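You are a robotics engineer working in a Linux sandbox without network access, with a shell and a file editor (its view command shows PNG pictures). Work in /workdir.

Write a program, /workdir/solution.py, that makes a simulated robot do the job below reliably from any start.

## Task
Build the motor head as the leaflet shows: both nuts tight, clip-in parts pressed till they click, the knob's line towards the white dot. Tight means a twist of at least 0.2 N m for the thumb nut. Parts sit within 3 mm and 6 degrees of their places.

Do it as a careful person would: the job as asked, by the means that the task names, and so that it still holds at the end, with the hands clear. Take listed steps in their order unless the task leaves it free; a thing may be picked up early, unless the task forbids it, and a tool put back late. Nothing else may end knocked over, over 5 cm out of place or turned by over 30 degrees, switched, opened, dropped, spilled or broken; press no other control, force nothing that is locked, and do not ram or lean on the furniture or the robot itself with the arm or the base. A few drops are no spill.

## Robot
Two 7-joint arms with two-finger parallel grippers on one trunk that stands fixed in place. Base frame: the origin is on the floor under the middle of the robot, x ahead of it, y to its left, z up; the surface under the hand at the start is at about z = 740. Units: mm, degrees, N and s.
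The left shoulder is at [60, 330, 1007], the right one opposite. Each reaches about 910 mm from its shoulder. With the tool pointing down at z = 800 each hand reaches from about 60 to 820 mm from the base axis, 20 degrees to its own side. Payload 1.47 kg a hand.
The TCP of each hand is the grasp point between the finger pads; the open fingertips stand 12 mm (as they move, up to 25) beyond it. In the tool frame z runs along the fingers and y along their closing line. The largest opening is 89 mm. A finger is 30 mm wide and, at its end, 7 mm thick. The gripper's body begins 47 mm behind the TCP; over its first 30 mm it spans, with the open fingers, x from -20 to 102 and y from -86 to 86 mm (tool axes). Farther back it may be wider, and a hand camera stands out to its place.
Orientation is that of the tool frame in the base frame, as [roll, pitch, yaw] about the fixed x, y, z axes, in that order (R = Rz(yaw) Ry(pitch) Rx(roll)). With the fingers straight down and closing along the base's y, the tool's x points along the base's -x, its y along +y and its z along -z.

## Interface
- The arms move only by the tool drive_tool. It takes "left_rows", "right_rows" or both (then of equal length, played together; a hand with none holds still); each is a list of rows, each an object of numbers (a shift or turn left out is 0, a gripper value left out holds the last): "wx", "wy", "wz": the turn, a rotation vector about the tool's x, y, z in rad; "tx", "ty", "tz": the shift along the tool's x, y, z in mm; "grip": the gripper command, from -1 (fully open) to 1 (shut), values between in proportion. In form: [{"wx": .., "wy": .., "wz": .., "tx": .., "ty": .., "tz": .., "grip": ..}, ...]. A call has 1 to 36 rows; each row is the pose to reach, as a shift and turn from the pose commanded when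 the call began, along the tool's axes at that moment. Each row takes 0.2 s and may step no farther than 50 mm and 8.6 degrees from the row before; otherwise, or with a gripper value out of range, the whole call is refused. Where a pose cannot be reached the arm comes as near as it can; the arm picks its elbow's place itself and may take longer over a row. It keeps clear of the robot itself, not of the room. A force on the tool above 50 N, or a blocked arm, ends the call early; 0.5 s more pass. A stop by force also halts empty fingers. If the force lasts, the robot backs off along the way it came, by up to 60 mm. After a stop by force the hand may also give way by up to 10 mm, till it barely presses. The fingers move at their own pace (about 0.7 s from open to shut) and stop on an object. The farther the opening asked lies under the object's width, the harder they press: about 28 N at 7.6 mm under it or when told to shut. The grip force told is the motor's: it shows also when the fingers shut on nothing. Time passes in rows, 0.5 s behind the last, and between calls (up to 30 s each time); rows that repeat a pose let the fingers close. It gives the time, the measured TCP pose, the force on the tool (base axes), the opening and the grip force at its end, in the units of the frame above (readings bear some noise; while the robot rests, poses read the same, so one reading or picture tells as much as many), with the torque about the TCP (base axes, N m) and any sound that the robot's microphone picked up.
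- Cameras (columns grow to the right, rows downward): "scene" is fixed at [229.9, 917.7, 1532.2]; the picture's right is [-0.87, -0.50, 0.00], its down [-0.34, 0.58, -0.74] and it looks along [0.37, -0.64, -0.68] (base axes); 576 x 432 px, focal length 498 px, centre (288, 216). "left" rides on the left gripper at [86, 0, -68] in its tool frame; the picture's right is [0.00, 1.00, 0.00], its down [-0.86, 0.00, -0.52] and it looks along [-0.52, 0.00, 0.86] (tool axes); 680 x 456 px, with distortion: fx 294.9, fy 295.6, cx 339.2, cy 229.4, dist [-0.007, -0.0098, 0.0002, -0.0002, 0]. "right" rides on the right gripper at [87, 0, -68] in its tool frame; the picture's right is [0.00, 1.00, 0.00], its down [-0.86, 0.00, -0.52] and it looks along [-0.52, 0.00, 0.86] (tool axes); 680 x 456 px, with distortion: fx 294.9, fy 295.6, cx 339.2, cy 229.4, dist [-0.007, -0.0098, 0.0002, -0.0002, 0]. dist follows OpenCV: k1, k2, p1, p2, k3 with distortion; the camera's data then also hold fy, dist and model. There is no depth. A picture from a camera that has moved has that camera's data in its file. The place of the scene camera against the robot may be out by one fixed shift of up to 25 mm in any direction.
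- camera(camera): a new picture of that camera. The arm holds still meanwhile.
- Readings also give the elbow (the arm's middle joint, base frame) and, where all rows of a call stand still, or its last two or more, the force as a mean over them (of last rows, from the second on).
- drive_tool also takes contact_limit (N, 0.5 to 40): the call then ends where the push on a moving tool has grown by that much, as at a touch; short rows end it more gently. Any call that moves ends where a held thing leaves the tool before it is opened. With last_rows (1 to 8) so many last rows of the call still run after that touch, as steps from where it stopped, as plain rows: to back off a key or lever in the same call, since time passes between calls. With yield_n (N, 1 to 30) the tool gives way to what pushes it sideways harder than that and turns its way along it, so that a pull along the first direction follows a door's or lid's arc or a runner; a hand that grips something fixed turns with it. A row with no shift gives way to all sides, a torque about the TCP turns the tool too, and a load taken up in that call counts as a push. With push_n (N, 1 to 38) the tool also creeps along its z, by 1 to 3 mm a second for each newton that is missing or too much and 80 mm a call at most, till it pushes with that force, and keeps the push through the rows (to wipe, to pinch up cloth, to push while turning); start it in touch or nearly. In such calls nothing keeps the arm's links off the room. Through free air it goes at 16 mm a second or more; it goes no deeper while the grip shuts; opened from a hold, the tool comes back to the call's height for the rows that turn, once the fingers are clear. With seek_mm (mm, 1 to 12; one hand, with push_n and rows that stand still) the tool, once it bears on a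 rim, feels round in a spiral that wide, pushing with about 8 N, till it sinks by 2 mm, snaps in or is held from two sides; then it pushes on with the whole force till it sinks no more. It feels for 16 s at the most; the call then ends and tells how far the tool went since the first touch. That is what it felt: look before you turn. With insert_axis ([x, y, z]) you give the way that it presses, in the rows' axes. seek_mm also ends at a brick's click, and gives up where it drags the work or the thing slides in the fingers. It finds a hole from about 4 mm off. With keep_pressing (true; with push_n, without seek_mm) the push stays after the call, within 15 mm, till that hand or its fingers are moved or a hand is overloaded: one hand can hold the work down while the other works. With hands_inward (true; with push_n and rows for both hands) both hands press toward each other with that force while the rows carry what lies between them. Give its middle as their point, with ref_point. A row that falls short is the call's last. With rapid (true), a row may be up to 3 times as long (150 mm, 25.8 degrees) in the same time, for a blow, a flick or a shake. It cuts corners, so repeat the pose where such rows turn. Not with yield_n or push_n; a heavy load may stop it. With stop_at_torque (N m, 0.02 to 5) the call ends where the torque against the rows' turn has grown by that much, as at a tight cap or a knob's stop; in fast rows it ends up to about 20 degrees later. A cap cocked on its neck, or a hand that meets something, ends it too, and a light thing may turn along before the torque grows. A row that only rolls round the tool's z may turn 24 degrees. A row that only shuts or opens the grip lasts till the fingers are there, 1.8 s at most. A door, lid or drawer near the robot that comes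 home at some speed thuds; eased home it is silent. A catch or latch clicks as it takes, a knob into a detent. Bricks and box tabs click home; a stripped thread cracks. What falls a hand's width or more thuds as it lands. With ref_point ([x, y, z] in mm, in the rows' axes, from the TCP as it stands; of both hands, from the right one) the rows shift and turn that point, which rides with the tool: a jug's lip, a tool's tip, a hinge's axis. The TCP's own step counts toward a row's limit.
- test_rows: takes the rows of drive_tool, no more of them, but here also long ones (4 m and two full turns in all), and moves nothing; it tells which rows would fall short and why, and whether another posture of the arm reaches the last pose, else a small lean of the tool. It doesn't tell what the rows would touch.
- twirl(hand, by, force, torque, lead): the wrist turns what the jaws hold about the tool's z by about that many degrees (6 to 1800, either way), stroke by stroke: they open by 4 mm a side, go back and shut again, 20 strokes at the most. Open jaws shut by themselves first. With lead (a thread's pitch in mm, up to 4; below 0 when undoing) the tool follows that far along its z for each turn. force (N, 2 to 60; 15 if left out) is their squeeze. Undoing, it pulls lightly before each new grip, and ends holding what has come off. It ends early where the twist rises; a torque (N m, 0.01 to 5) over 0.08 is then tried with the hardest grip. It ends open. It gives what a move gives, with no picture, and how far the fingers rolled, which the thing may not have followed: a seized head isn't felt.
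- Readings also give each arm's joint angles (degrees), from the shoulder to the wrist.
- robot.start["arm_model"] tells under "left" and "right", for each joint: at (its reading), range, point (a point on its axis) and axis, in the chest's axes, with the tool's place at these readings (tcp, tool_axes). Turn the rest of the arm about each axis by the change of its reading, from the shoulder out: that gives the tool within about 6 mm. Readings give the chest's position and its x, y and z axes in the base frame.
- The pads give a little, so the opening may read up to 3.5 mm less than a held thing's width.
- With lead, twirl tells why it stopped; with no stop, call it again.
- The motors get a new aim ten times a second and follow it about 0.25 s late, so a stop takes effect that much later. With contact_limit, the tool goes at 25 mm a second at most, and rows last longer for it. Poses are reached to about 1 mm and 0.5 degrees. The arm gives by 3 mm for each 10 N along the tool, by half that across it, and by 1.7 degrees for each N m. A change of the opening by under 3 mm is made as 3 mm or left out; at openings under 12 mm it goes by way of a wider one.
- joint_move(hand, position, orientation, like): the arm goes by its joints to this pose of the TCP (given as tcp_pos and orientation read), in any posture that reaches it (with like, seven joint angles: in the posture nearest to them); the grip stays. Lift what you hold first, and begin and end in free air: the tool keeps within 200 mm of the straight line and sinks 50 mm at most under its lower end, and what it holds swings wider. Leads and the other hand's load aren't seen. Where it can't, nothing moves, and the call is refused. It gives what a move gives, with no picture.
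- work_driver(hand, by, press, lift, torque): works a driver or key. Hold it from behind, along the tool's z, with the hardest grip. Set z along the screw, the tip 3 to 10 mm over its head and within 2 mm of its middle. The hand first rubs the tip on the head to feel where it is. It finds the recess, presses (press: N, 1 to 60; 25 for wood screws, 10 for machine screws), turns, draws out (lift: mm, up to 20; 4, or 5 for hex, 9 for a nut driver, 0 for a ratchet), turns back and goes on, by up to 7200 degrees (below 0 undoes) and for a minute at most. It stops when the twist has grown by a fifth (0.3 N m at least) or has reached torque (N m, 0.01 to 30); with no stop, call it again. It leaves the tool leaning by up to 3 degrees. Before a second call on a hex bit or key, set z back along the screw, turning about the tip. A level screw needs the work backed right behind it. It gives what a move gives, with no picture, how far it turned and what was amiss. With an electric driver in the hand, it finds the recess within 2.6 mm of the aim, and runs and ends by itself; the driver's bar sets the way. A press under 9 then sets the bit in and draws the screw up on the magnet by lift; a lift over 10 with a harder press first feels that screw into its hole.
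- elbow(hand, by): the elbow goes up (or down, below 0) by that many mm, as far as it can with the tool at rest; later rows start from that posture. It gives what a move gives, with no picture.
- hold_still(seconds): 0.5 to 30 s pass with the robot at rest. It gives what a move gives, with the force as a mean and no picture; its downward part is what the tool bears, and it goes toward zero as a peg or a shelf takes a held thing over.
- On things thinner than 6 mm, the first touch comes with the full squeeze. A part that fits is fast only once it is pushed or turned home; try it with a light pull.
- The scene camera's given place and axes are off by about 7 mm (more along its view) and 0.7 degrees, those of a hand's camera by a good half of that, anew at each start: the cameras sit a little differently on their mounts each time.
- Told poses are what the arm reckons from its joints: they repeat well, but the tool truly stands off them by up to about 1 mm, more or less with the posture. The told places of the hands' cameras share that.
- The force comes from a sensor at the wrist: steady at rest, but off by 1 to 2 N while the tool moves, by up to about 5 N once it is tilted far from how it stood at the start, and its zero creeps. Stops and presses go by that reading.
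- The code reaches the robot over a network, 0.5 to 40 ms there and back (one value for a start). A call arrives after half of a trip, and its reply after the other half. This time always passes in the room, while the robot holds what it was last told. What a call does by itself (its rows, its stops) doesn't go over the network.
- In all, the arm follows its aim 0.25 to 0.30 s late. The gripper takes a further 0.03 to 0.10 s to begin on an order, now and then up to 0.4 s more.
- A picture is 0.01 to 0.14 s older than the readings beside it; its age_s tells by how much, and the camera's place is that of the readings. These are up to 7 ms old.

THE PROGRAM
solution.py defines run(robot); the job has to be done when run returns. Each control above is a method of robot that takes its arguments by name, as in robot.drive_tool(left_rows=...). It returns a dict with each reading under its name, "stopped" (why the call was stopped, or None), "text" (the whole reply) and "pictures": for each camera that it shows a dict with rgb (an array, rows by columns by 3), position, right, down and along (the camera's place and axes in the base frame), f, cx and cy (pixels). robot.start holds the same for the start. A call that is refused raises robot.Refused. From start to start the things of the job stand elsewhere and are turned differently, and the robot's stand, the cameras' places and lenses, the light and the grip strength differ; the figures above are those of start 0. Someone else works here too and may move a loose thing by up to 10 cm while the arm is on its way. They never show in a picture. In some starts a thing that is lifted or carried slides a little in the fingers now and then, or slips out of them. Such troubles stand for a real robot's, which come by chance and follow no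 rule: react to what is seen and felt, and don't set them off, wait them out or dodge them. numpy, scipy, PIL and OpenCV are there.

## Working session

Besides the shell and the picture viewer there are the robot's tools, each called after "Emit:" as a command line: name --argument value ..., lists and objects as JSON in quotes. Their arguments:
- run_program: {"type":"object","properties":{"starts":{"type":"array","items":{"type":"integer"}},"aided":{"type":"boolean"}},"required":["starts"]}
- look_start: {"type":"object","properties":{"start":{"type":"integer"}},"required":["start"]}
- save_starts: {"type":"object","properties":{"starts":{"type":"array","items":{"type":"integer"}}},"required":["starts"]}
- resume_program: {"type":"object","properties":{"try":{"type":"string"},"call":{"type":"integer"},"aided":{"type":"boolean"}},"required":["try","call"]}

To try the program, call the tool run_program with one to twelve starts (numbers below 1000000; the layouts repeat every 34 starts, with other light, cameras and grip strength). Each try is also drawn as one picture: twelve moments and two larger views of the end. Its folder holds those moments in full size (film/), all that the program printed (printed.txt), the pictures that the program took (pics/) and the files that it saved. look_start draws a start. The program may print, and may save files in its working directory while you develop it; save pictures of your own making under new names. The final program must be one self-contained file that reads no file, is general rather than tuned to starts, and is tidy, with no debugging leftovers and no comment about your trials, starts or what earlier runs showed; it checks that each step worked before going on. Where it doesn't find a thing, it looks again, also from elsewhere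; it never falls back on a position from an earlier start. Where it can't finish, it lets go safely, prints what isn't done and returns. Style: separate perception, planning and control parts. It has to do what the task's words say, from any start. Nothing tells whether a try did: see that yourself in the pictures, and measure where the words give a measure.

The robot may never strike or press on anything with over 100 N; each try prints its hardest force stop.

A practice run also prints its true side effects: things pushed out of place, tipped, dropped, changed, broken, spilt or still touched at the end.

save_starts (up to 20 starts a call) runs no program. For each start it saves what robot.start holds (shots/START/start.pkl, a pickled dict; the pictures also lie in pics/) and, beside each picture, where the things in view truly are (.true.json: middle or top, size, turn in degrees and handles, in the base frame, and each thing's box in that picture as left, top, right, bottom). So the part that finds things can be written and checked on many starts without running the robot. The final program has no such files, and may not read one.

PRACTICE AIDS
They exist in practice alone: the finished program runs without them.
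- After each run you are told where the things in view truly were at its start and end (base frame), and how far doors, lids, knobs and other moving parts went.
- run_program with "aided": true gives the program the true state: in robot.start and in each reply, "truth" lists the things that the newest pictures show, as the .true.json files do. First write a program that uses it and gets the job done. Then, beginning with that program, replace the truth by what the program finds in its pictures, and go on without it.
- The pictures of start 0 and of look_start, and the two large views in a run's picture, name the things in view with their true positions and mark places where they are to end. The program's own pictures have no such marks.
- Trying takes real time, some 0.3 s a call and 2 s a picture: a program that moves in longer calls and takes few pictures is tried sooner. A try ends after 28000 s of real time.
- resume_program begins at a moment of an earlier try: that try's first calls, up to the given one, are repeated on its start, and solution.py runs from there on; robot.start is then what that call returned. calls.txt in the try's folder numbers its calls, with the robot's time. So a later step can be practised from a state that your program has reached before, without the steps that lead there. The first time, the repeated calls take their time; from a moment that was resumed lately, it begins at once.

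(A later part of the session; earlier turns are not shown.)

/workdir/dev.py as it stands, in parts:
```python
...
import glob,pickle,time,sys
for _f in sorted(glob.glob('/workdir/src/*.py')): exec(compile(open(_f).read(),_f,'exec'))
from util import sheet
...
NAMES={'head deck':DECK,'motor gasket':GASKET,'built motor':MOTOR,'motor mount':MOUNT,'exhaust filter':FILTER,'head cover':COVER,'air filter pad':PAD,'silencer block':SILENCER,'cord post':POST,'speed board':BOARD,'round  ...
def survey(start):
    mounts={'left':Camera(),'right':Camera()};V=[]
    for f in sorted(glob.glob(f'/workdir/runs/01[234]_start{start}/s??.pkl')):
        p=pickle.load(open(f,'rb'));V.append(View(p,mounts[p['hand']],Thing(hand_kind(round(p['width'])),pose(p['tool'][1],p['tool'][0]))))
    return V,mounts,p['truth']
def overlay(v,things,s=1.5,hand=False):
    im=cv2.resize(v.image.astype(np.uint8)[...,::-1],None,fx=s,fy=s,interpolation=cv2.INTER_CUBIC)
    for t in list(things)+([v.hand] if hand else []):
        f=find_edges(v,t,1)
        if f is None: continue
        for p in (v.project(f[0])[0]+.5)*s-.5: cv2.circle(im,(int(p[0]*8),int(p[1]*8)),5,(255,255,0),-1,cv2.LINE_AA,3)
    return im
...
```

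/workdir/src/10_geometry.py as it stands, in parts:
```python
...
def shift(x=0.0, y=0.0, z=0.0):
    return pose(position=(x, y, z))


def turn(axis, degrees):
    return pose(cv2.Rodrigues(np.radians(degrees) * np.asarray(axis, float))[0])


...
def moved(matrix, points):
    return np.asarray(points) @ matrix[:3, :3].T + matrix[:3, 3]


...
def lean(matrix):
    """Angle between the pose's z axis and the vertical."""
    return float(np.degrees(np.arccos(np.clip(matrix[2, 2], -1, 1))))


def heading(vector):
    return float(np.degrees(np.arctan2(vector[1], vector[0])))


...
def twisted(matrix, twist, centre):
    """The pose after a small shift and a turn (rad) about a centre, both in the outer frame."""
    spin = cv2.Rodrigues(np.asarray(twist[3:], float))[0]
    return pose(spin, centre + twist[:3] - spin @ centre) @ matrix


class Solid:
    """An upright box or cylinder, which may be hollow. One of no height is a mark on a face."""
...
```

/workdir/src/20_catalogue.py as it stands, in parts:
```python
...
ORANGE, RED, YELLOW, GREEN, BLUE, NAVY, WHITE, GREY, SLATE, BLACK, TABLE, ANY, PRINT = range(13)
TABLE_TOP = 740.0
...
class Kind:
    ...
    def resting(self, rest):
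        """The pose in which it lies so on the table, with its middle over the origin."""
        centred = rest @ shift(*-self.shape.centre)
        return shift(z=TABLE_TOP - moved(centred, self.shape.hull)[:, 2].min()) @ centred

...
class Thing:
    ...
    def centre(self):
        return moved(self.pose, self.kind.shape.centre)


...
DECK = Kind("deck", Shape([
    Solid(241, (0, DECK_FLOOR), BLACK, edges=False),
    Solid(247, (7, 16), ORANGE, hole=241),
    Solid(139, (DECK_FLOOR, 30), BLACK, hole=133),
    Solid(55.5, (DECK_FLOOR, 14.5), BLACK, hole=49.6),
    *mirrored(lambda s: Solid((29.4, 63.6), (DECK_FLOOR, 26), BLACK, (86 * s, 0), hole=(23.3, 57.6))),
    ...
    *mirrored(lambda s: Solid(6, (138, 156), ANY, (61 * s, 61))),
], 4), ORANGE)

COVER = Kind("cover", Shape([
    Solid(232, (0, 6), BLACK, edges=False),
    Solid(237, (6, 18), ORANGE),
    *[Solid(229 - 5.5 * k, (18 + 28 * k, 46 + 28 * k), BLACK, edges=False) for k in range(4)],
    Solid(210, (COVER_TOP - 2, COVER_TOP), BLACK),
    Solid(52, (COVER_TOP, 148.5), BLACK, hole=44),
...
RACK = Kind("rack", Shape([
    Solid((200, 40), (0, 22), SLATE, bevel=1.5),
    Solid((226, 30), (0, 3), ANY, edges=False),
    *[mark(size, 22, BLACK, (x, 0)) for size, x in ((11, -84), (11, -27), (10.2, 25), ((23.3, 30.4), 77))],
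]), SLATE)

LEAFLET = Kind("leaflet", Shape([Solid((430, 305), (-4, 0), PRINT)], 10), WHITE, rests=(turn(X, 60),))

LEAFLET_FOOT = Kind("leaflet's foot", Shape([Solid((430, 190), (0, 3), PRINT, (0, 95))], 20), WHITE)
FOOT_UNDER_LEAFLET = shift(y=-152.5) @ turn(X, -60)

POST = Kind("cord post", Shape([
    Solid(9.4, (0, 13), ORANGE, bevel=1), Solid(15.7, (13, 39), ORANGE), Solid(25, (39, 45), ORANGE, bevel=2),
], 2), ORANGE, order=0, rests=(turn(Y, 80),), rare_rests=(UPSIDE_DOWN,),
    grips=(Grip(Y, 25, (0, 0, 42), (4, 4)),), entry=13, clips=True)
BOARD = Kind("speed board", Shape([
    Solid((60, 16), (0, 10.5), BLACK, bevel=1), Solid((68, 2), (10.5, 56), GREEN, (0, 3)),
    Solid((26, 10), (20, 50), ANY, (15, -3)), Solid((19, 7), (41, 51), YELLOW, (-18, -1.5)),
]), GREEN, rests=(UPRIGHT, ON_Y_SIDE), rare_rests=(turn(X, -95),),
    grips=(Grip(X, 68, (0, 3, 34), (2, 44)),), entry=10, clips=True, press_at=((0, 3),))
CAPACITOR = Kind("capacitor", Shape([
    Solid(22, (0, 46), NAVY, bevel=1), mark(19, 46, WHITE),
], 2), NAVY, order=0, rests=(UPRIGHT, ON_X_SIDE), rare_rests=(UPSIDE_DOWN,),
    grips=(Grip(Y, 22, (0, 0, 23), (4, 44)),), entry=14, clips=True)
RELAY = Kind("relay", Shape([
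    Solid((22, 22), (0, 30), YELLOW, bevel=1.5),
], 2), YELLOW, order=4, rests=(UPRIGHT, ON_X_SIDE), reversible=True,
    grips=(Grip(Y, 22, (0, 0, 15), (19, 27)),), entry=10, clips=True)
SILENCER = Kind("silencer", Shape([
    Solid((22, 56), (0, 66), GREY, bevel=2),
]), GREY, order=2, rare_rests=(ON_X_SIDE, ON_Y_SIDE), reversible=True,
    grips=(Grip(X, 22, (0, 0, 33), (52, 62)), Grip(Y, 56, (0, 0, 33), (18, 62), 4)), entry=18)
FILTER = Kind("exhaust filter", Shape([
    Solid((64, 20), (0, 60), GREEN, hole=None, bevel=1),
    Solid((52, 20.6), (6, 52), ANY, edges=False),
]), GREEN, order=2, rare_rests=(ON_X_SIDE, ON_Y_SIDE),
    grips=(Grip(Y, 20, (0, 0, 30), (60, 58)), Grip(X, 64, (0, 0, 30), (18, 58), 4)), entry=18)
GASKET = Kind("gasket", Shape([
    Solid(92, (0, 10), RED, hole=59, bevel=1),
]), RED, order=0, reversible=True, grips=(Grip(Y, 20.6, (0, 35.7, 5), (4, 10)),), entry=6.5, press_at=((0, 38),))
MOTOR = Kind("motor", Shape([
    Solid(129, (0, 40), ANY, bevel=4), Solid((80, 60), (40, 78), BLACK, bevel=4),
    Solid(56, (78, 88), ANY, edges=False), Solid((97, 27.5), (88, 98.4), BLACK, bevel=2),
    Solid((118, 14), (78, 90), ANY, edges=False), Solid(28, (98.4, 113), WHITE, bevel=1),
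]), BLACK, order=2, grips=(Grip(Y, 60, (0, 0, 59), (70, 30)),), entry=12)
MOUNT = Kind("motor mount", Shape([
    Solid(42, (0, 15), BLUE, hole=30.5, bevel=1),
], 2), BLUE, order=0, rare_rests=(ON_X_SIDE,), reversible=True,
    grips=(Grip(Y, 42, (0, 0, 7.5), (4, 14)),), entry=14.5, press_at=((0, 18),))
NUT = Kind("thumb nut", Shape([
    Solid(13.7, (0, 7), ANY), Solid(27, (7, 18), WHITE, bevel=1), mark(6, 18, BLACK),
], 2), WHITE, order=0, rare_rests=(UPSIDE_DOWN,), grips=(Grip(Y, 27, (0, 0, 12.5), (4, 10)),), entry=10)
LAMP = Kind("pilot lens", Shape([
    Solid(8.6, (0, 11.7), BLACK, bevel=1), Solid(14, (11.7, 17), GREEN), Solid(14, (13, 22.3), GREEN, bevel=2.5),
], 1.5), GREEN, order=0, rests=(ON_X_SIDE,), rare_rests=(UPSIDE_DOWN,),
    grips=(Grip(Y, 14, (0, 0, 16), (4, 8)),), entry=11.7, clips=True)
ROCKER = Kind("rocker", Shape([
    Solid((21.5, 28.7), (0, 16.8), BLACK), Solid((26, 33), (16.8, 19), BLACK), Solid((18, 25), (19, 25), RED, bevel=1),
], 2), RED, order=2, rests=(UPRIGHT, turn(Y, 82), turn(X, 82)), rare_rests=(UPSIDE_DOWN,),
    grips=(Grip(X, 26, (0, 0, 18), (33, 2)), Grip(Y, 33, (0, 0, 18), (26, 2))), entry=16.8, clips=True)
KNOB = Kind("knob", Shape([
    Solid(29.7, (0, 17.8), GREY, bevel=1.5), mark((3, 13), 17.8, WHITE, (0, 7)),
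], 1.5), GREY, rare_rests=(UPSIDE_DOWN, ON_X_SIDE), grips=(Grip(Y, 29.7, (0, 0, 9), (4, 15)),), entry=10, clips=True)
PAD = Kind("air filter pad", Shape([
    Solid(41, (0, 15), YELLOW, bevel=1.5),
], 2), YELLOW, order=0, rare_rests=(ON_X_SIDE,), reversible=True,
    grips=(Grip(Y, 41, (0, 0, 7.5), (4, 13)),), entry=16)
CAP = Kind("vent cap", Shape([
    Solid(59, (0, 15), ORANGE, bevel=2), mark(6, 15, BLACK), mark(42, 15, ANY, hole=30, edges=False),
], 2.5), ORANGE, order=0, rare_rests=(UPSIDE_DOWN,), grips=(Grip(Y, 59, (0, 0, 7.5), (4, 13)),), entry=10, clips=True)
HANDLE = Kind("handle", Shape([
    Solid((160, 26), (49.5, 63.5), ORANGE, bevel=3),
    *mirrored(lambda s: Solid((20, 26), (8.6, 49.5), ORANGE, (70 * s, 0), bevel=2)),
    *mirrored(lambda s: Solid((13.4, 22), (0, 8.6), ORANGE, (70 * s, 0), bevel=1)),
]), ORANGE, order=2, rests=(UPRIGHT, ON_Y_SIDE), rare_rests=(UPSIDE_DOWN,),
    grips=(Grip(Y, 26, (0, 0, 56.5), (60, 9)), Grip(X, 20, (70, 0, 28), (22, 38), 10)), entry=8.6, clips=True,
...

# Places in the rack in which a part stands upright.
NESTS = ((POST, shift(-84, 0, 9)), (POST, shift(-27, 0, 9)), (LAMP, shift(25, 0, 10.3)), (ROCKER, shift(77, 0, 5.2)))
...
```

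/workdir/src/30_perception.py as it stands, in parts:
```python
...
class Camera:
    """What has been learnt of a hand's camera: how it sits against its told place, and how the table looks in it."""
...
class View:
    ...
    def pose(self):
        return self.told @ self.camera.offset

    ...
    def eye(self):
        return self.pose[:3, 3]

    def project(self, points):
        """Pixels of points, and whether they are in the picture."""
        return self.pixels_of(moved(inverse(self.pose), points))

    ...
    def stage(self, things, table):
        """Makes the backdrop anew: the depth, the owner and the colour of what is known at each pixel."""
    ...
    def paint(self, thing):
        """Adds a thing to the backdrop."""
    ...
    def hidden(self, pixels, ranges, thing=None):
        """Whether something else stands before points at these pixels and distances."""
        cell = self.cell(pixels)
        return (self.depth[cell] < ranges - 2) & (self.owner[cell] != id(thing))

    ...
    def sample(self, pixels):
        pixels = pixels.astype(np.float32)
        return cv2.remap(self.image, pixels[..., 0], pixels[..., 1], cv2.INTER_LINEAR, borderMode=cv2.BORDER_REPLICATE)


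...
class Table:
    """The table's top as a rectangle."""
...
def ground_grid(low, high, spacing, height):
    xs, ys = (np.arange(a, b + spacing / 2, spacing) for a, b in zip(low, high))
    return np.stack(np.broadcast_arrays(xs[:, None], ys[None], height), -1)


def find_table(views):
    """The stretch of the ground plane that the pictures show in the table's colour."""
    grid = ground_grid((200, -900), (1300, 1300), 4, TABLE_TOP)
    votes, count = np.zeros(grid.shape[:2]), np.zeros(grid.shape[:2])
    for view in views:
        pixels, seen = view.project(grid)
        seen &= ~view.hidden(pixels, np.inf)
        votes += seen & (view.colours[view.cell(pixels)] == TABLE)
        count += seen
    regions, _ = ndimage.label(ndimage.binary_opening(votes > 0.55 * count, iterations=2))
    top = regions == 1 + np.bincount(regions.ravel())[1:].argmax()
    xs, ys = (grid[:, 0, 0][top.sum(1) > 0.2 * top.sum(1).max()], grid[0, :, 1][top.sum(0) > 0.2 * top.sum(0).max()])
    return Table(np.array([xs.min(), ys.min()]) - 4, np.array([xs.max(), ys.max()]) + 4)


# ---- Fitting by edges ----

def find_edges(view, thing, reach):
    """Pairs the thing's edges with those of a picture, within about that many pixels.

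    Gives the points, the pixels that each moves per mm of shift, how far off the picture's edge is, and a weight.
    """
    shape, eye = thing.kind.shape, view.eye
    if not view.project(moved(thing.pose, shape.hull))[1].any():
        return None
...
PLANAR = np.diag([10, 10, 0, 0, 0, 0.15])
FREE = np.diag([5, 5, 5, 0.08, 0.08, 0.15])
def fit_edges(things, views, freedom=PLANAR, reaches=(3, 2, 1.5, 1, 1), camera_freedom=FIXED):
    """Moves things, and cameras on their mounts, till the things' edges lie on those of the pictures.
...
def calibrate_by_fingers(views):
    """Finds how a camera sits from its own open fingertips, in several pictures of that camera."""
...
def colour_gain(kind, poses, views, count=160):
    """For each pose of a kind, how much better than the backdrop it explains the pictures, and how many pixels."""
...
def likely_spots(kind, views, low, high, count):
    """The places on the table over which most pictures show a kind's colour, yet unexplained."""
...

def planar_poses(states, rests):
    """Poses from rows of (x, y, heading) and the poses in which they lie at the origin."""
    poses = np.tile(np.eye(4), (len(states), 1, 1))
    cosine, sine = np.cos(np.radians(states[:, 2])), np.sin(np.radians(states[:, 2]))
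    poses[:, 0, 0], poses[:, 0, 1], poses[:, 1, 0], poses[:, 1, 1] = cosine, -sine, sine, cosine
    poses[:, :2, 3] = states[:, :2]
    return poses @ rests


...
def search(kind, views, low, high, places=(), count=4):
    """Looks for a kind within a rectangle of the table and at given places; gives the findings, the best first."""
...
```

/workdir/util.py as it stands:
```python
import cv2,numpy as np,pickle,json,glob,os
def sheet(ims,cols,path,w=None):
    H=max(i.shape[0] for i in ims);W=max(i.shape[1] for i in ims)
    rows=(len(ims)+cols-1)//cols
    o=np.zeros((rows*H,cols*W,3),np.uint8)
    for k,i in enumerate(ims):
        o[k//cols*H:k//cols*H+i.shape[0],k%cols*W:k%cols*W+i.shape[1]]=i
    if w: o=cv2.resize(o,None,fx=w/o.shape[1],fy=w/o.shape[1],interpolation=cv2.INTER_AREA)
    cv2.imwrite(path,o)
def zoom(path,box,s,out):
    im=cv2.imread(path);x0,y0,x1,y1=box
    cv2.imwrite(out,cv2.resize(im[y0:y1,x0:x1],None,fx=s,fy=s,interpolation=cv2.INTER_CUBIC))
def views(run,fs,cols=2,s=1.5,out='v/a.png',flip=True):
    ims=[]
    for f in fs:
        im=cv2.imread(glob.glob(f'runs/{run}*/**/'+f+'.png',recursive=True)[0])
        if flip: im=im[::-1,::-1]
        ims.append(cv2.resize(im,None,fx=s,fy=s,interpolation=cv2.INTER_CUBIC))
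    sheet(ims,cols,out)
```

View /workdir/v/a.png

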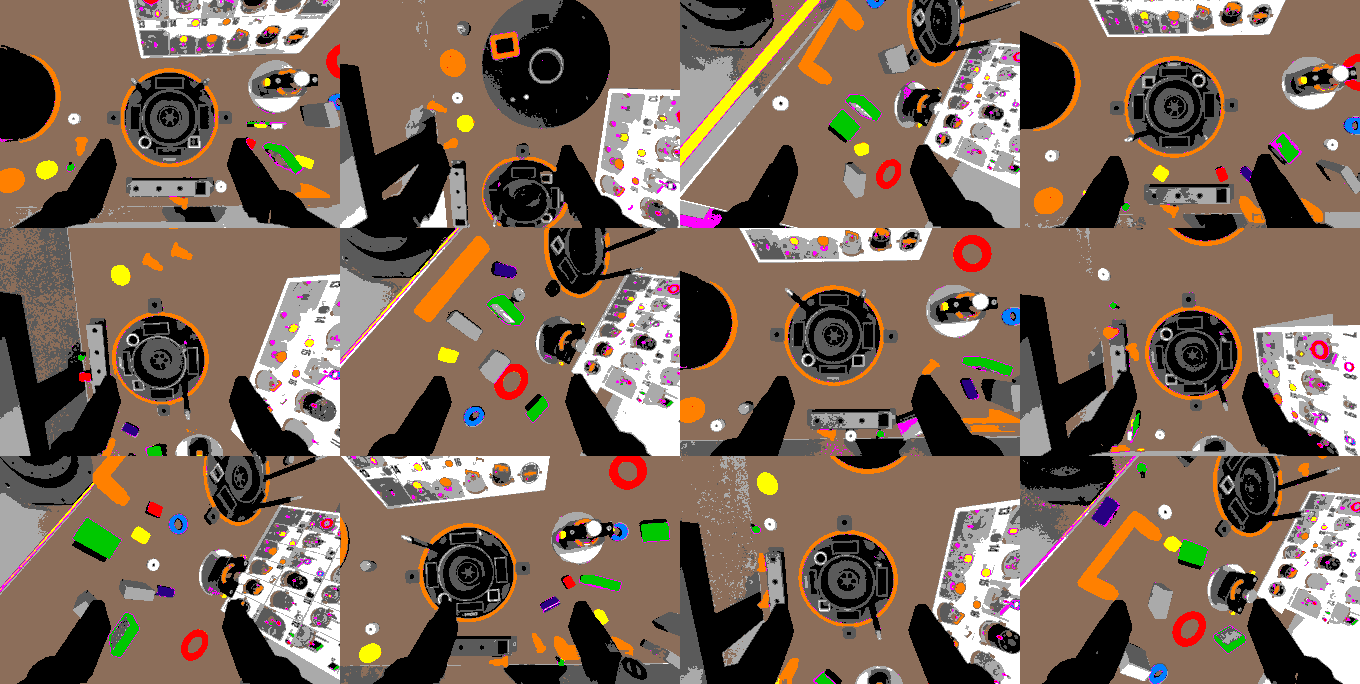

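```bash
cd /workdir && python - <<'E'
p='src/30_perception.py';s=open(p).read()
a=s.index('def find_table(views):');b=s.index('# ---- Fitting by edges')
s=s[:a]+'''def find_table(views):
    """Goes out from the middle of the work space to the first long straight edges in the table's plane."""
    grid = ground_grid((200, -800), (1300, 1200), 4, TABLE_TOP)
    steps, counts = np.zeros((2, *grid.shape[:2])), np.zeros((2, *grid.shape[:2]))
    for view in views:
        pixels, seen = view.project(grid)
        seen &= ~view.hidden(pixels, np.inf)
        tones = np.log(view.sample(pixels) + 10)
        for axis in (0, 1):
            both = np.roll(seen, 1, axis) & np.roll(seen, -1, axis)
            steps[axis] += both * np.abs(np.roll(tones, 1, axis) - np.roll(tones, -1, axis)).max(2)
            counts[axis] += both
    limits = []
    for axis, middle, span in ((0, 650, (-300, 750)), (1, 200, (440, 900))):
        along, across = np.moveaxis(grid[..., axis], axis, 0)[:, 0], np.moveaxis(grid[..., 1 - axis], axis, 0)[0]
        strength = np.moveaxis(steps[axis] / np.maximum(counts[axis], 1), axis, 0)[:, (across > span[0]) & (across < span[1])]
        edges = along[np.percentile(strength, 35, axis=1) > 0.06]
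        apart = (150, 450)[axis]
        limits.append((edges[edges < middle - apart].max(initial=along[0]) - 3,
                       edges[edges > middle + apart].min(initial=along[-1]) + 3))
    return Table(*np.array(limits, float).T)


'''+s[b:]
open(p,'w').write(s)
E
cat > /tmp/t2.py <<'E'
from dev import *
ORDER=[LEAFLET,COVER,DECK,MOTOR,RACK,HANDLE,GASKET,FILTER,BOARD,SILENCER,SILENCER,CAP,PAD,MOUNT,RELAY,CAPACITOR,POST,POST,KNOB,NUT,NUT,ROCKER,LAMP]
ims=[]
for st in map(int,sys.argv[1:]):
    V,cams,truth=survey(st);t=time.time()
    for h,c in cams.items(): calibrate_by_fingers([v for v in V if v.camera is c])
    for v in V: v.stage([],None)
    T=find_table(V);print(st,T.low,T.high)
    for v in V: v.stage([],T)
    things=[];rack=None
    for k in ORDER:
        t0=time.time()
        f=search(k,V,T.low,T.high,[rack.pose@p for kk,p in NESTS if kk is k] if rack else [])
        if f is None: print('  none',k.name);continue
        th=f.thing;things.append(th)
        if k is RACK: rack=th
        for v in V: v.paint(th)
        if k is LEAFLET:
            for v in V: v.paint(Thing(LEAFLET_FOOT,th.pose@FOOT_UNDER_LEAFLET))
        tr=[a for a in truth if NAMES.get(a['name']) is k]
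        e=min([np.linalg.norm(th.centre-a['centre']) for a in tr],default=-1)
        print('  %-15s q %.2f g/px %.2f px %6d sup %.2f lean %3d err %5.1f t %.1f'%(k.name,f.quality,f.gain/f.pixels,f.pixels,f.support,lean(th.pose),e,time.time()-t0),th.centre.round())
    ims+=[overlay(V[i],things,1) for i in (2,5,7)]
os.system('rm -f v/*.png');sheet(ims,3,'v/a.png')
E
./py /tmp/t2.py 34 43
```

```text
34 [ 377. -495.] [819. 855.]
  leaflet         q 1.34 g/px 0.48 px 413515 sup 0.43 lean  59 err  -1.0 t 0.9 [856.  60. 873.]
  cover           q 2.99 g/px 1.90 px 182830 sup 0.54 lean   0 err   2.1 t 0.7 [660. 587. 814.]
  none deck
  motor           q 2.58 g/px 1.97 px 114285 sup 0.30 lean   0 err 224.7 t 0.5 [616. 142. 796.]
  rack            q 3.33 g/px 2.64 px  33334 sup 0.35 lean   0 err  -1.0 t 0.9 [566. 209. 751.]
  handle          q 4.91 g/px 3.63 px  26495 sup 0.65 lean   0 err  -1.0 t 0.8 [ 420. -100.  772.]
  gasket          q 5.38 g/px 4.07 px  16748 sup 0.66 lean   0 err   0.7 t 0.2 [ 753. -288.  745.]
  exhaust filter  q 4.56 g/px 3.14 px  14364 sup 0.72 lean   0 err   1.5 t 1.0 [509. -93. 770.]
  speed board     q 2.36 g/px 1.06 px  11947 sup 0.66 lean   0 err   1.6 t 1.4 [588. -51. 768.]
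  silencer        q 4.28 g/px 2.90 px   9642 sup 0.70 lean   0 err   1.3 t 0.8 [ 474. -322.  773.]
  silencer        q 3.61 g/px 2.39 px  19649 sup 0.61 lean   0 err   0.2 t 0.9 [ 611. -183.  773.]
  vent cap        q 5.14 g/px 4.12 px   9487 sup 0.52 lean 180 err  -1.0 t 0.2 [446. 594. 748.]
  air filter pad  q 5.01 g/px 4.10 px   6290 sup 0.47 lean   0 err   3.2 t 0.4 [473. 498. 748.]
  motor mount     q 4.85 g/px 3.48 px   4872 sup 0.70 lean   0 err   1.1 t 0.5 [ 645. -264.  748.]
  relay           q 5.05 g/px 3.83 px   4580 sup 0.63 lean  90 err   1.2 t 0.6 [ 491. -166.  751.]
  capacitor       q 4.33 g/px 3.13 px   5252 sup 0.62 lean  90 err   0.2 t 0.7 [487. -11. 751.]
  cord post       q 4.73 g/px 3.66 px   2771 sup 0.57 lean  80 err   1.5 t 0.6 [395. 158. 749.]
  cord post       q 4.63 g/px 3.67 px   3230 sup 0.51 lean  80 err   2.7 t 0.6 [532. 412. 749.]
  knob            q 3.49 g/px 3.27 px   2337 sup 0.15 lean 180 err  -1.0 t 0.9 [425. 246. 749.]
  thumb nut       q 4.25 g/px 2.89 px   3242 sup 0.71 lean   0 err   1.2 t 0.3 [432.  50. 749.]
  thumb nut       q 3.86 g/px 2.84 px   2390 sup 0.55 lean   0 err   2.7 t 0.3 [603. 426. 749.]
  rocker          q 3.19 g/px 1.85 px   4847 sup 0.68 lean   0 err  -1.0 t 1.3 [537. -23. 752.]
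  pilot lens      q 3.36 g/px 2.27 px   1705 sup 0.58 lean  90 err  -1.0 t 0.6 [483. 439. 747.]
43 [ 453. -391.] [ 827. 1203.]
  leaflet         q 1.52 g/px 0.74 px 290315 sup 0.39 lean  59 err  -1.0 t 0.8 [891. 296. 873.]
  cover           q 3.67 g/px 2.26 px 142627 sup 0.71 lean   0 err   0.7 t 0.5 [703. 730. 814.]
  deck            q 3.93 g/px 2.49 px 293058 sup 0.72 lean   0 err   1.0 t 1.0 [617. 291. 818.]
  motor           q 2.19 g/px 1.29 px 116854 sup 0.45 lean   0 err   3.3 t 0.6 [694.  20. 796.]
  rack            q 1.50 g/px 0.90 px   6837 sup 0.30 lean   0 err  -1.0 t 0.4 [635. 973. 751.]
  handle          q 2.11 g/px 1.43 px  26598 sup 0.34 lean   0 err  -1.0 t 0.7 [435. -38. 772.]
  none gasket
  exhaust filter  q 4.70 g/px 3.40 px  14473 sup 0.66 lean   0 err   0.0 t 1.0 [589. -34. 770.]
  speed board     q 4.46 g/px 3.28 px  24118 sup 0.59 lean  90 err   1.5 t 1.1 [ 721. -195.  748.]
  silencer        q 3.58 g/px 2.43 px  10672 sup 0.58 lean   0 err   2.3 t 0.6 [ 487. -219.  773.]
  silencer        q 1.84 g/px 1.13 px   3121 sup 0.36 lean   0 err 1164.4 t 0.3 [618. 964. 773.]
  vent cap        q 4.31 g/px 2.67 px   3290 sup 0.84 lean   0 err  -1.0 t 0.1 [442. 687. 748.]
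  air filter pad  q 3.37 g/px 2.68 px   5861 sup 0.36 lean  90 err 600.6 t 0.6 [498. -49. 760.]
  motor mount     q 4.61 g/px 3.52 px   6760 sup 0.56 lean   0 err   1.6 t 0.5 [ 718. -101.  748.]
  relay           q 3.39 g/px 2.83 px    505 sup 0.43 lean   0 err 1011.9 t 0.3 [481. 967. 755.]
  capacitor       q 4.66 g/px 3.18 px   6237 sup 0.76 lean  90 err   1.1 t 0.6 [534.  81. 751.]
  cord post       q 4.58 g/px 3.36 px   2572 sup 0.65 lean  80 err   0.7 t 0.4 [438. 113. 749.]
  cord post       q 0.00 g/px nan px      0 sup 0.00 lean   0 err 789.6 t 0.4 [608. 973. 772.]
  knob            q 3.91 g/px 2.47 px   3120 sup 0.74 lean   0 err  -1.0 t 0.7 [637. 551. 749.]
  thumb nut       q 4.91 g/px 3.24 px   3495 sup 0.86 lean   0 err   1.1 t 0.3 [476. 536. 749.]
  thumb nut       q 2.47 g/px 1.54 px   1238 sup 0.50 lean   0 err 328.9 t 0.2 [802. 498. 749.]
  rocker          q 3.60 g/px 2.32 px   6873 sup 0.65 lean   0 err  -1.0 t 1.3 [591.  35. 752.]
  pilot lens      q 0.00 g/px nan px      0 sup 0.00 lean   0 err  -1.0 t 0.4 [660. 973. 761.]/tmp/t2.py:22: RuntimeWarning: invalid value encountered in scalar divide
  print('  %-15s q %.2f g/px %.2f px %6d sup %.2f lean %3d err %5.1f t %.1f'%(k.name,f.quality,f.gain/f.pixels,f.pixels,f.support,lean(th.pose),e,time.time()-t0),th.centre.round())
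```

View /workdir/v/a.png

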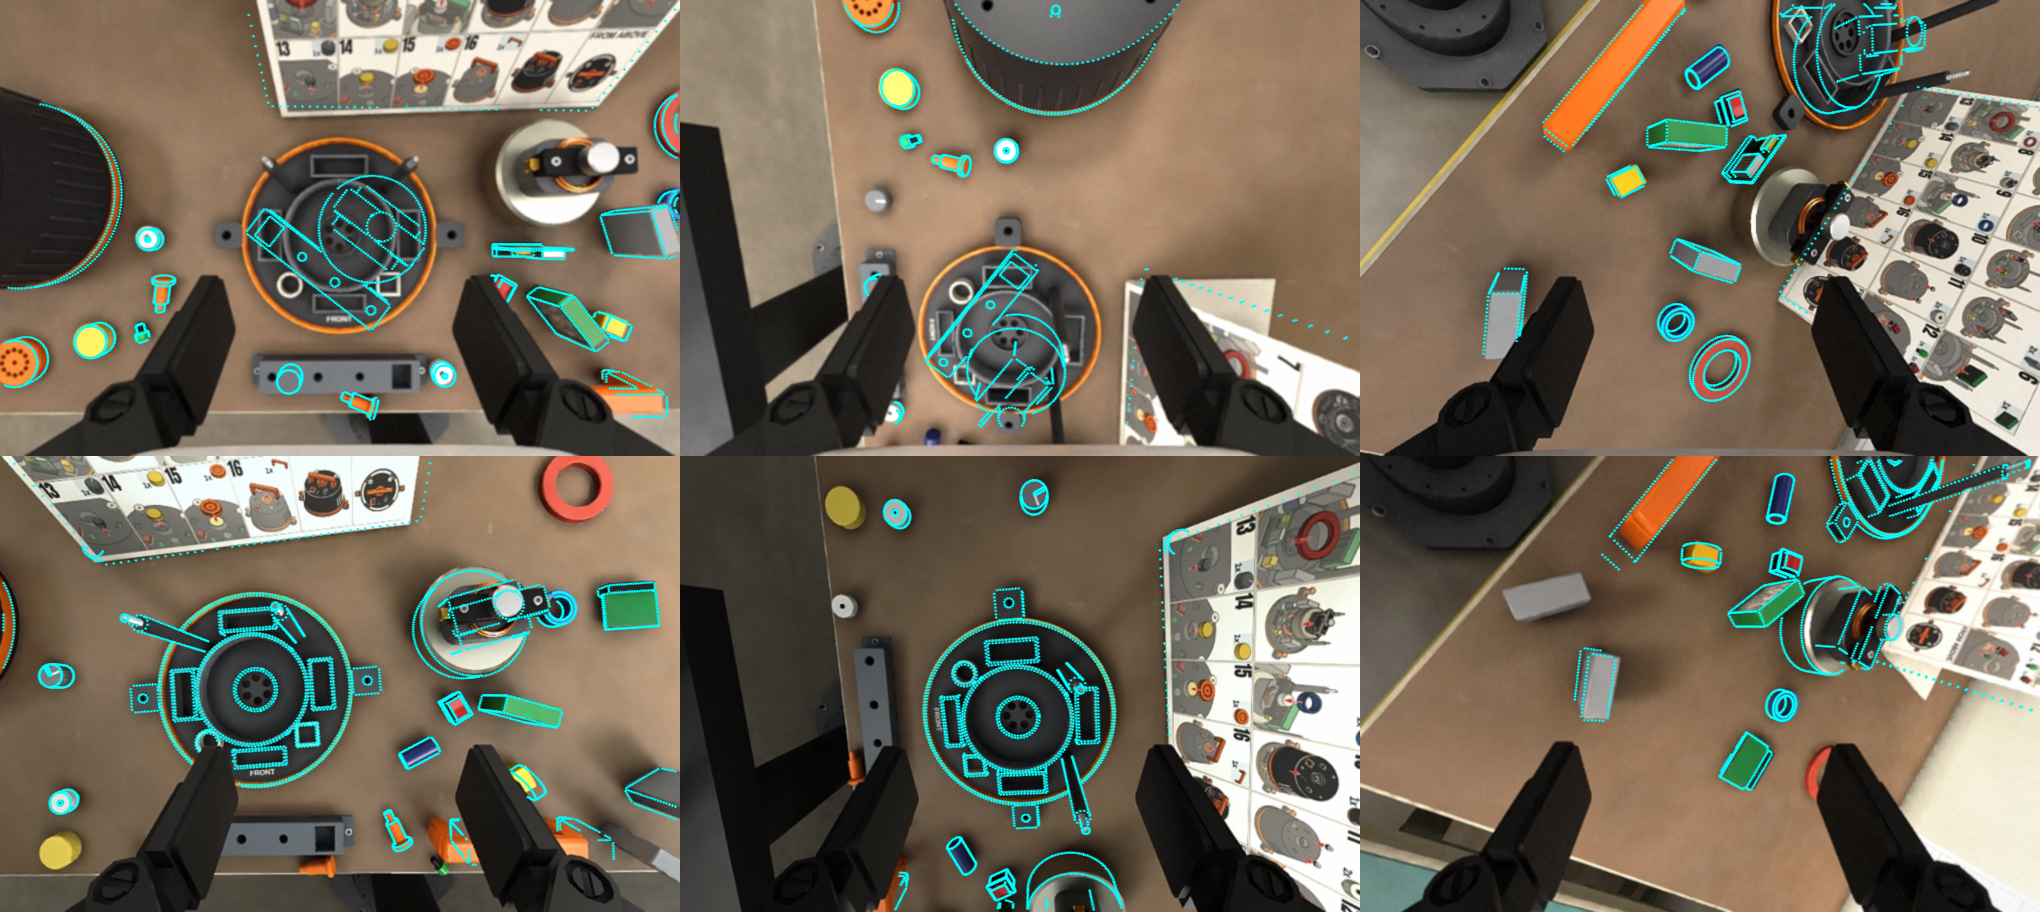

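```bash
cd /workdir && python - <<'E'
p='src/30_perception.py';s=open(p).read()
a=s.index('def find_table(views):');b=s.index('# ---- Fitting by edges')
s=s[:a]+'''def find_table(views):
    """Goes out from the middle of the work space to the first long straight edges in the table's plane."""
    grid = ground_grid((200, -800), (1300, 1200), 4, TABLE_TOP)
    steps = []
    for view in views:
        pixels, seen = view.project(grid)
        tones = np.where((seen & ~view.hidden(pixels, np.inf))[..., None], np.log(view.sample(pixels) + 10), np.nan)
        steps.append([np.abs(np.roll(tones, 1, axis) - np.roll(tones, -1, axis)).max(2) for axis in (0, 1)])
    steps = np.array(steps, np.float32)
    borne_out = (steps > 0.05).sum(0) > 0.6 * np.isfinite(steps).sum(0)
    limits = []
    for axis, (inner, span) in enumerate((((500, 950), (-350, 800)), ((-250, 650), (450, 900)))):
        along, across = (grid[:, 0, 0], grid[0, :, 1])[::1 - 2 * axis]
        share = np.moveaxis(borne_out[axis], axis, 0)[:, (across > span[0]) & (across < span[1])].mean(1)
        sides = [np.where(side, share, 0) for side in (along < inner[0], along > inner[1])]
        first, last = (along[side > max(0.35, 0.8 * side.max())] for side in sides)
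        limits.append((first.max(initial=along[0]) - 3, last.min(initial=along[-1]) + 3))
    return Table(*np.array(limits, float).T)


'''+s[b:]
open(p,'w').write(s)
p='src/20_catalogue.py';s=open(p).read()
s=s.replace("], 4), ORANGE)\n\nCOVER","], 4), BLACK)\n\nCOVER")
s=s.replace("Solid((430, 305), (-4, 0), PRINT)","Solid((420, 297), (-3, 0), PRINT)").replace("Solid((430, 190)","Solid((420, 190)").replace("y=-152.5","y=-148.5")
open(p,'w').write(s)
E
cat > /tmp/t3.py <<'E'
from dev import *
for st in range(34,46):
    V,cams,truth=survey(st);t=time.time()
    for h,c in cams.items(): calibrate_by_fingers([v for v in V if v.camera is c])
    for v in V: v.stage([],None)
    T=find_table(V)
    for v in V: v.stage([],T)
    f=search(LEAFLET,V,T.low,T.high);th=f.thing
    s=fit_edges([th],V,FREE,(6,4,3,2,1))
    print(st,T.low,T.high,round(f.quality,2),round(f.support,2),s,round(lean(th.pose),1),th.centre.round(),moved(th.pose,[[0,-148.5,0],[210,-148.5,0]])[:,2])
E
./py /tmp/t3.py
```

```text
34 [ 373. -495.] [1127.  859.] 3.04 0.56 [np.float64(0.5555555555547099)] 59.7 [846.  57. 871.] [744.03 748.06]
35 [ 425. -595.] [1183.  755.] 2.94 0.37 [np.float64(0.5604203152354459)] 61.4 [945. 199. 868.] [737.89 739.83]
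36 [ 425. -443.] [1183.  903.] 3.5 0.57 [np.float64(0.7644991212640343)] 61.6 [937. 150. 875.] [744.64 745.87]
37 [ 373. -495.] [1139.  855.] 3.71 0.82 [np.float64(0.6915584415573189)] 59.9 [903. 180. 871.] [743.65 743.63]
38 [ 377. -391.] [1147.  955.] 3.2 0.48 [np.float64(0.48742138364703236)] 60.1 [910. 229. 870.] [741.71 742.95]
39 [ 377. -491.] [1139.  855.] 3.42 0.6 [np.float64(0.6842948717937751)] 59.4 [907. 121. 873.] [745.94 745.99]
40 [ 377. -495.] [1135.  855.] 2.73 0.41 [np.float64(0.3960396039597425)] 57.8 [913. 184. 870.] [745.64 747.28]
41 [ 377. -395.] [1143.  951.] 3.39 0.6 [np.float64(0.7776073619619975)] 60.2 [893. 180. 873.] [745.   744.98]
42 [ 377. -491.] [1139.  855.] 2.79 0.42 [np.float64(0.539074960126732)] 58.8 [890.  82. 870.] [743.54 748.43]
43 [ 377. -395.] [1139.  955.] 3.37 0.47 [np.float64(0.47351524879538764)] 59.2 [891. 283. 870.] [743.11 742.57]
44 [ 373. -395.] [1135.  951.] 2.92 0.38 [np.float64(0.7572649572636628)] 59.9 [916. 263. 873.] [744.95 745.07]
45 [ 377. -543.] [1143.  807.] 3.45 0.57 [np.float64(0.7508090614874583)] 62.0 [905. 147. 873.] [742.84 743.45]
```

```bash
cd /workdir && python - <<'E'
p='src/20_catalogue.py';s=open(p).read()
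s=s.replace("Solid((420, 297), (-3, 0), PRINT)","Solid((420, 301), (-3, 0), PRINT)").replace("y=-148.5","y=-150.5")
s=s.replace('''# Places in the rack''','''# Everything on the table. Of things alike in colour the larger come first, so that no small one is seen in a large one.
LANDMARKS = (LEAFLET, COVER, DECK, RACK, GASKET, HANDLE, FILTER, MOTOR)
SMALL_PARTS = (BOARD, SILENCER, SILENCER, CAP, PAD, MOUNT, RELAY, CAPACITOR, POST, POST, NUT, NUT, KNOB, ROCKER, LAMP)

# Places in the rack''')
open(p,'w').write(s)
p='src/30_perception.py';s=open(p).read()
a=s.index('def planar_poses(')
s=s[:a]+'''def planar_poses(states):
    """Poses from rows of (x, y, heading)."""
    poses = np.tile(np.eye(4), (len(states), 1, 1))
    cosine, sine = np.cos(np.radians(states[:, 2])), np.sin(np.radians(states[:, 2]))
    poses[:, 0, 0], poses[:, 0, 1], poses[:, 1, 0], poses[:, 1, 1] = cosine, -sine, sine, cosine
    poses[:, :2, 3] = states[:, :2]
    return poses


def climb(kind, views, plane, rest, headings, stride):
    """The pose that best explains the colours, sliding and turning a kind in a plane from each of some headings."""
    states = np.array([(0, 0, angle) for angle in headings], float)
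    steps, moves = np.array([stride, stride, 12.0]), np.vstack([np.zeros(3), np.eye(3), -np.eye(3)])
    for round_ in range(9):
        trials = planar_poses((states[:, None] + moves * steps).reshape(-1, 3))
        gains = colour_gain(kind, plane @ trials @ rest, views)[0].reshape(-1, len(moves))
        rise = np.maximum(gains[:, 1:] - gains[:, :1], 0)
        states = states + (rise / np.maximum(rise.max(1, keepdims=True), 1e-9)) @ moves[1:] * steps
        steps = steps * 0.7
        if round_ in (2, 4, 6):
            states = states[np.argsort(-gains.max(1))[:max(3, len(states) // 2)]]
    poses = plane @ planar_poses(states) @ rest
    return poses[colour_gain(kind, poses, views, 600)[0].argmax()]


def face_pointer(thing, views):
    """Turns an upright thing about its axis till its y axis lies under the bright line on its top."""
    angles = np.arange(0, 360, 2.0)
    spokes = np.stack([-np.sin(np.radians(angles)), np.cos(np.radians(angles)), 0 * angles], 1)
    points = moved(thing.pose, np.arange(4, 12.1, 2)[:, None, None] * spokes + thing.kind.shape.high[2] * Z)
    profile = np.zeros(len(angles))
    for view in views:
        pixels, seen = view.project(points)
        ranges = np.linalg.norm(points - view.eye, axis=2)
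        if (seen & ~view.hidden(pixels, ranges, thing)).all():
            brightness = view.sample(pixels).mean((0, 2))
            profile += (brightness / np.median(brightness) - 1) * (200 / ranges.mean()) ** 2
    if profile.max() > 0:
        bright = np.maximum(profile - 0.5 * profile.max(), 0) * (spokes @ spokes[profile.argmax()] > 0.85)
        thing.pose = thing.pose @ turn(Z, heading(bright @ spokes) - 90)


@dataclass(eq=False)
class Finding:
    """A thing as the pictures suggest it, with the gain over the backdrop and the share of its edges seen."""
    thing: Thing
    gain: float
    pixels: float
    support: float

    @property
    def quality(self):
        return self.gain / (self.pixels + 100) + 2 * self.support

    @property
    def weight(self):
        return self.gain * (1 + self.support)

    @property
    def credible(self):
        return self.quality > 2.2 and self.support > 0.35


def judge(thing, views, rare=False, freedom=PLANAR, reaches=(3, 2, 1.5, 1)):
    """Fits a supposed thing to the pictures' edges and tells how well it explains them."""
    support = fit_edges([thing], views, freedom, reaches)[0]
    if thing.kind is KNOB and lean(thing.pose) < 30:
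        face_pointer(thing, views)
    gain, pixels = (value[0] for value in colour_gain(thing.kind, thing.pose[None], views, 1500))
    return Finding(thing, gain - (0.15 * abs(gain) if rare else 0), pixels, support)


def half_turned(thing):
    """The thing turned end for end where it lies."""
    return Thing(thing.kind, twisted(thing.pose, np.r_[np.zeros(5), np.pi], thing.centre))


def search(kind, views, low, high, places=(), count=4):
    """Looks for a kind within a rectangle of the table and at given places; gives the best finding, if any."""
    findings = [judge(Thing(kind, place), views, freedom=0.01 * PLANAR, reaches=(1.5, 1)) for place in places]
    rough = []
    for spot, rest in itertools.product(likely_spots(kind, views, low, high, count), kind.rests + kind.rare_rests):
        span = 360 if abs(rest[2, 2]) < 0.99 else 360 / (kind.order or 360)
        headings = np.arange(0, span, 15 if kind.shape.radius > 100 else 30)
        matrix = climb(kind, views, shift(*spot[:2]), kind.resting(rest), headings, 0.22 * kind.shape.radius)
        rough.append((matrix, any(rest is rare for rare in kind.rare_rests)))
    if rough:
        gains, pixels = colour_gain(kind, np.array([matrix for matrix, _ in rough]), views, 600)
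        merit = gains / (pixels + 100)
        for index in np.argsort(-merit)[:6]:
            if merit[index] > max(0.4 * merit.max(), 0.2):
                findings.append(judge(Thing(kind, rough[index][0]), views, rough[index][1]))
    if not findings:
        return None
    best = max(findings, key=lambda f: f.quality)
    rivals = [f for f in findings if np.linalg.norm(f.thing.centre - best.thing.centre) < kind.shape.radius]
    best = max(rivals, key=lambda f: f.weight)
    if kind.order == 1 or lean(best.thing.pose) > 45:
        best = max(best, judge(half_turned(best.thing), views), key=lambda f: f.weight)
    return best


class World:
    """What is known of the table and the things on it."""

    def __init__(self):
        self.cameras = {"left": Camera(), "right": Camera()}
        self.table, self.things, self.seats = None, [], {}

    def of(self, kind):
        return [thing for thing in self.things if thing.kind is kind]

    def others(self, *left_out):
        return [thing for thing in self.things if thing not in left_out]

    def stage(self, views, *left_out):
        for view in views:
            view.stage(self.others(*left_out), self.table)

    def nests(self, kind):
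        return [rack.pose @ place for rack in self.of(RACK) for held, place in NESTS if held is kind]

    def missing(self):
        wanted = LANDMARKS + SMALL_PARTS
        return [kind for k, kind in enumerate(wanted) if wanted[:k + 1].count(kind) > len(self.of(kind))]

    def add(self, thing, views):
        found = [thing] + ([Thing(LEAFLET_FOOT, thing.pose @ FOOT_UNDER_LEAFLET)] if thing.kind is LEAFLET else [])
        self.things += found
        for view, new in itertools.product(views, found):
            view.paint(new)

    def find(self, kinds, views, strict=True):
        """Looks for kinds all over the table and adds those that it finds."""
        self.stage(views)
        for kind in kinds:
            finding = search(kind, views, self.table.low, self.table.high, self.nests(kind))
            trace("find", kind.name, finding)
            if finding and (finding.credible or not strict):
                self.add(finding.thing, views)

    def calibrate(self, views, reaches):
        self.stage(views)
        sharp = [thing for thing in self.things if thing.kind not in (LEAFLET, LEAFLET_FOOT, MOTOR)]
        fit_edges(sharp, views, PLANAR, reaches, np.diag([0.15, 0.15, 0.15, 0.008, 0.008, 0.008]))

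    def survey(self, views):
        """Finds the table and all things, and how the cameras sit, from pictures of the whole table."""
        for camera in self.cameras.values():
            calibrate_by_fingers([view for view in views if view.camera is camera])
        self.stage(views)
        self.table = find_table(views)
        self.find(LANDMARKS, views, strict=False)
        self.calibrate(views, (4, 3, 2, 1.5, 1))
        self.things = []
        self.find(LANDMARKS + SMALL_PARTS, views)
        self.calibrate(views, (1.5, 1))
        self.find(self.missing(), views)
'''
open(p,'w').write(s)
s=open('dev.py').read()
s=s.replace("for _f in sorted","LOG=[]\ndef trace(*a): LOG.append(a)\nfor _f in sorted")
s=s.replace("def survey(start):\n    mounts={'left':Camera(),'right':Camera()};V=[]","def survey(start,W=None):\n    mounts=(W or World()).cameras;V=[]")
open('dev.py','w').write(s)
E
cat > /tmp/t2.py <<'E'
from dev import *
for st in map(int,sys.argv[1:]):
    W=World();V,cams,truth=survey(st,W);t=time.time();LOG.clear()
    W.survey(V);out=[]
    for _,n,f in LOG[len(LANDMARKS):]:
        if f is None: out.append(n+' NONE');continue
        th=f.thing;tr=[a for a in truth if NAMES.get(a['name']) is th.kind]
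        e=min([np.linalg.norm(th.centre-a['centre']) for a in tr],default=-1)
        if e>2.5 or f.quality<3 or f.support<.55: out.append('%s q%.1f s%.2f l%d e%.0f'%(n,f.quality,f.support,lean(th.pose),e))
    print(st,round(time.time()-t),[k.name for k in W.missing()],'; '.join(out),flush=True)
    pickle.dump(({h:(c.offset,c.pivot) for h,c in cams.items()},(W.table.low,W.table.high),[(t.kind.name,t.pose) for t in W.things]),open(f'worlds/{st}.pkl','wb'))
E
mkdir -p worlds; (./py /tmp/t2.py 34 35 36 37 38 39 > /tmp/o1 2>&1 & ./py /tmp/t2.py 40 41 42 43 44 45 > /tmp/o2 2>&1; wait); cat /tmp/o1 /tmp/o2
```

```text
34 29 [] leaflet q2.9 s0.51 l59 e-1; motor q2.5 s0.61 l0 e1; speed board q2.8 s0.84 l0 e1; thumb nut q3.3 s0.22 l0 e502
35 30 [] gasket q6.1 s0.92 l0 e3; motor q2.4 s0.60 l0 e2; silencer q2.4 s0.93 l0 e1
36 32 [] leaflet q3.0 s0.40 l59 e-1; motor q2.7 s0.62 l0 e1
37 30 [] leaflet q2.9 s0.55 l59 e-1; motor q2.5 s0.61 l0 e1; rocker q3.0 s0.73 l0 e-1
38 31 [] motor q2.7 s0.64 l0 e1
39 32 [] leaflet q3.2 s0.54 l59 e-1; exhaust filter q1.9 s0.25 l0 e278; motor q2.6 s0.61 l0 e2
40 29 ['knob'] motor q2.6 s0.56 l0 e1; knob q2.9 s0.21 l0 e-1; knob q2.8 s0.21 l0 e-1
41 30 [] leaflet q3.2 s0.51 l59 e-1; motor q2.6 s0.65 l0 e1
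42 31 [] leaflet q2.8 s0.44 l59 e-1; motor q2.7 s0.64 l0 e1
43 30 [] motor q2.8 s0.68 l0 e1
44 32 [] exhaust filter q1.9 s0.22 l0 e77; motor q2.7 s0.68 l0 e2
45 30 [] motor q2.9 s0.65 l0 e1
```

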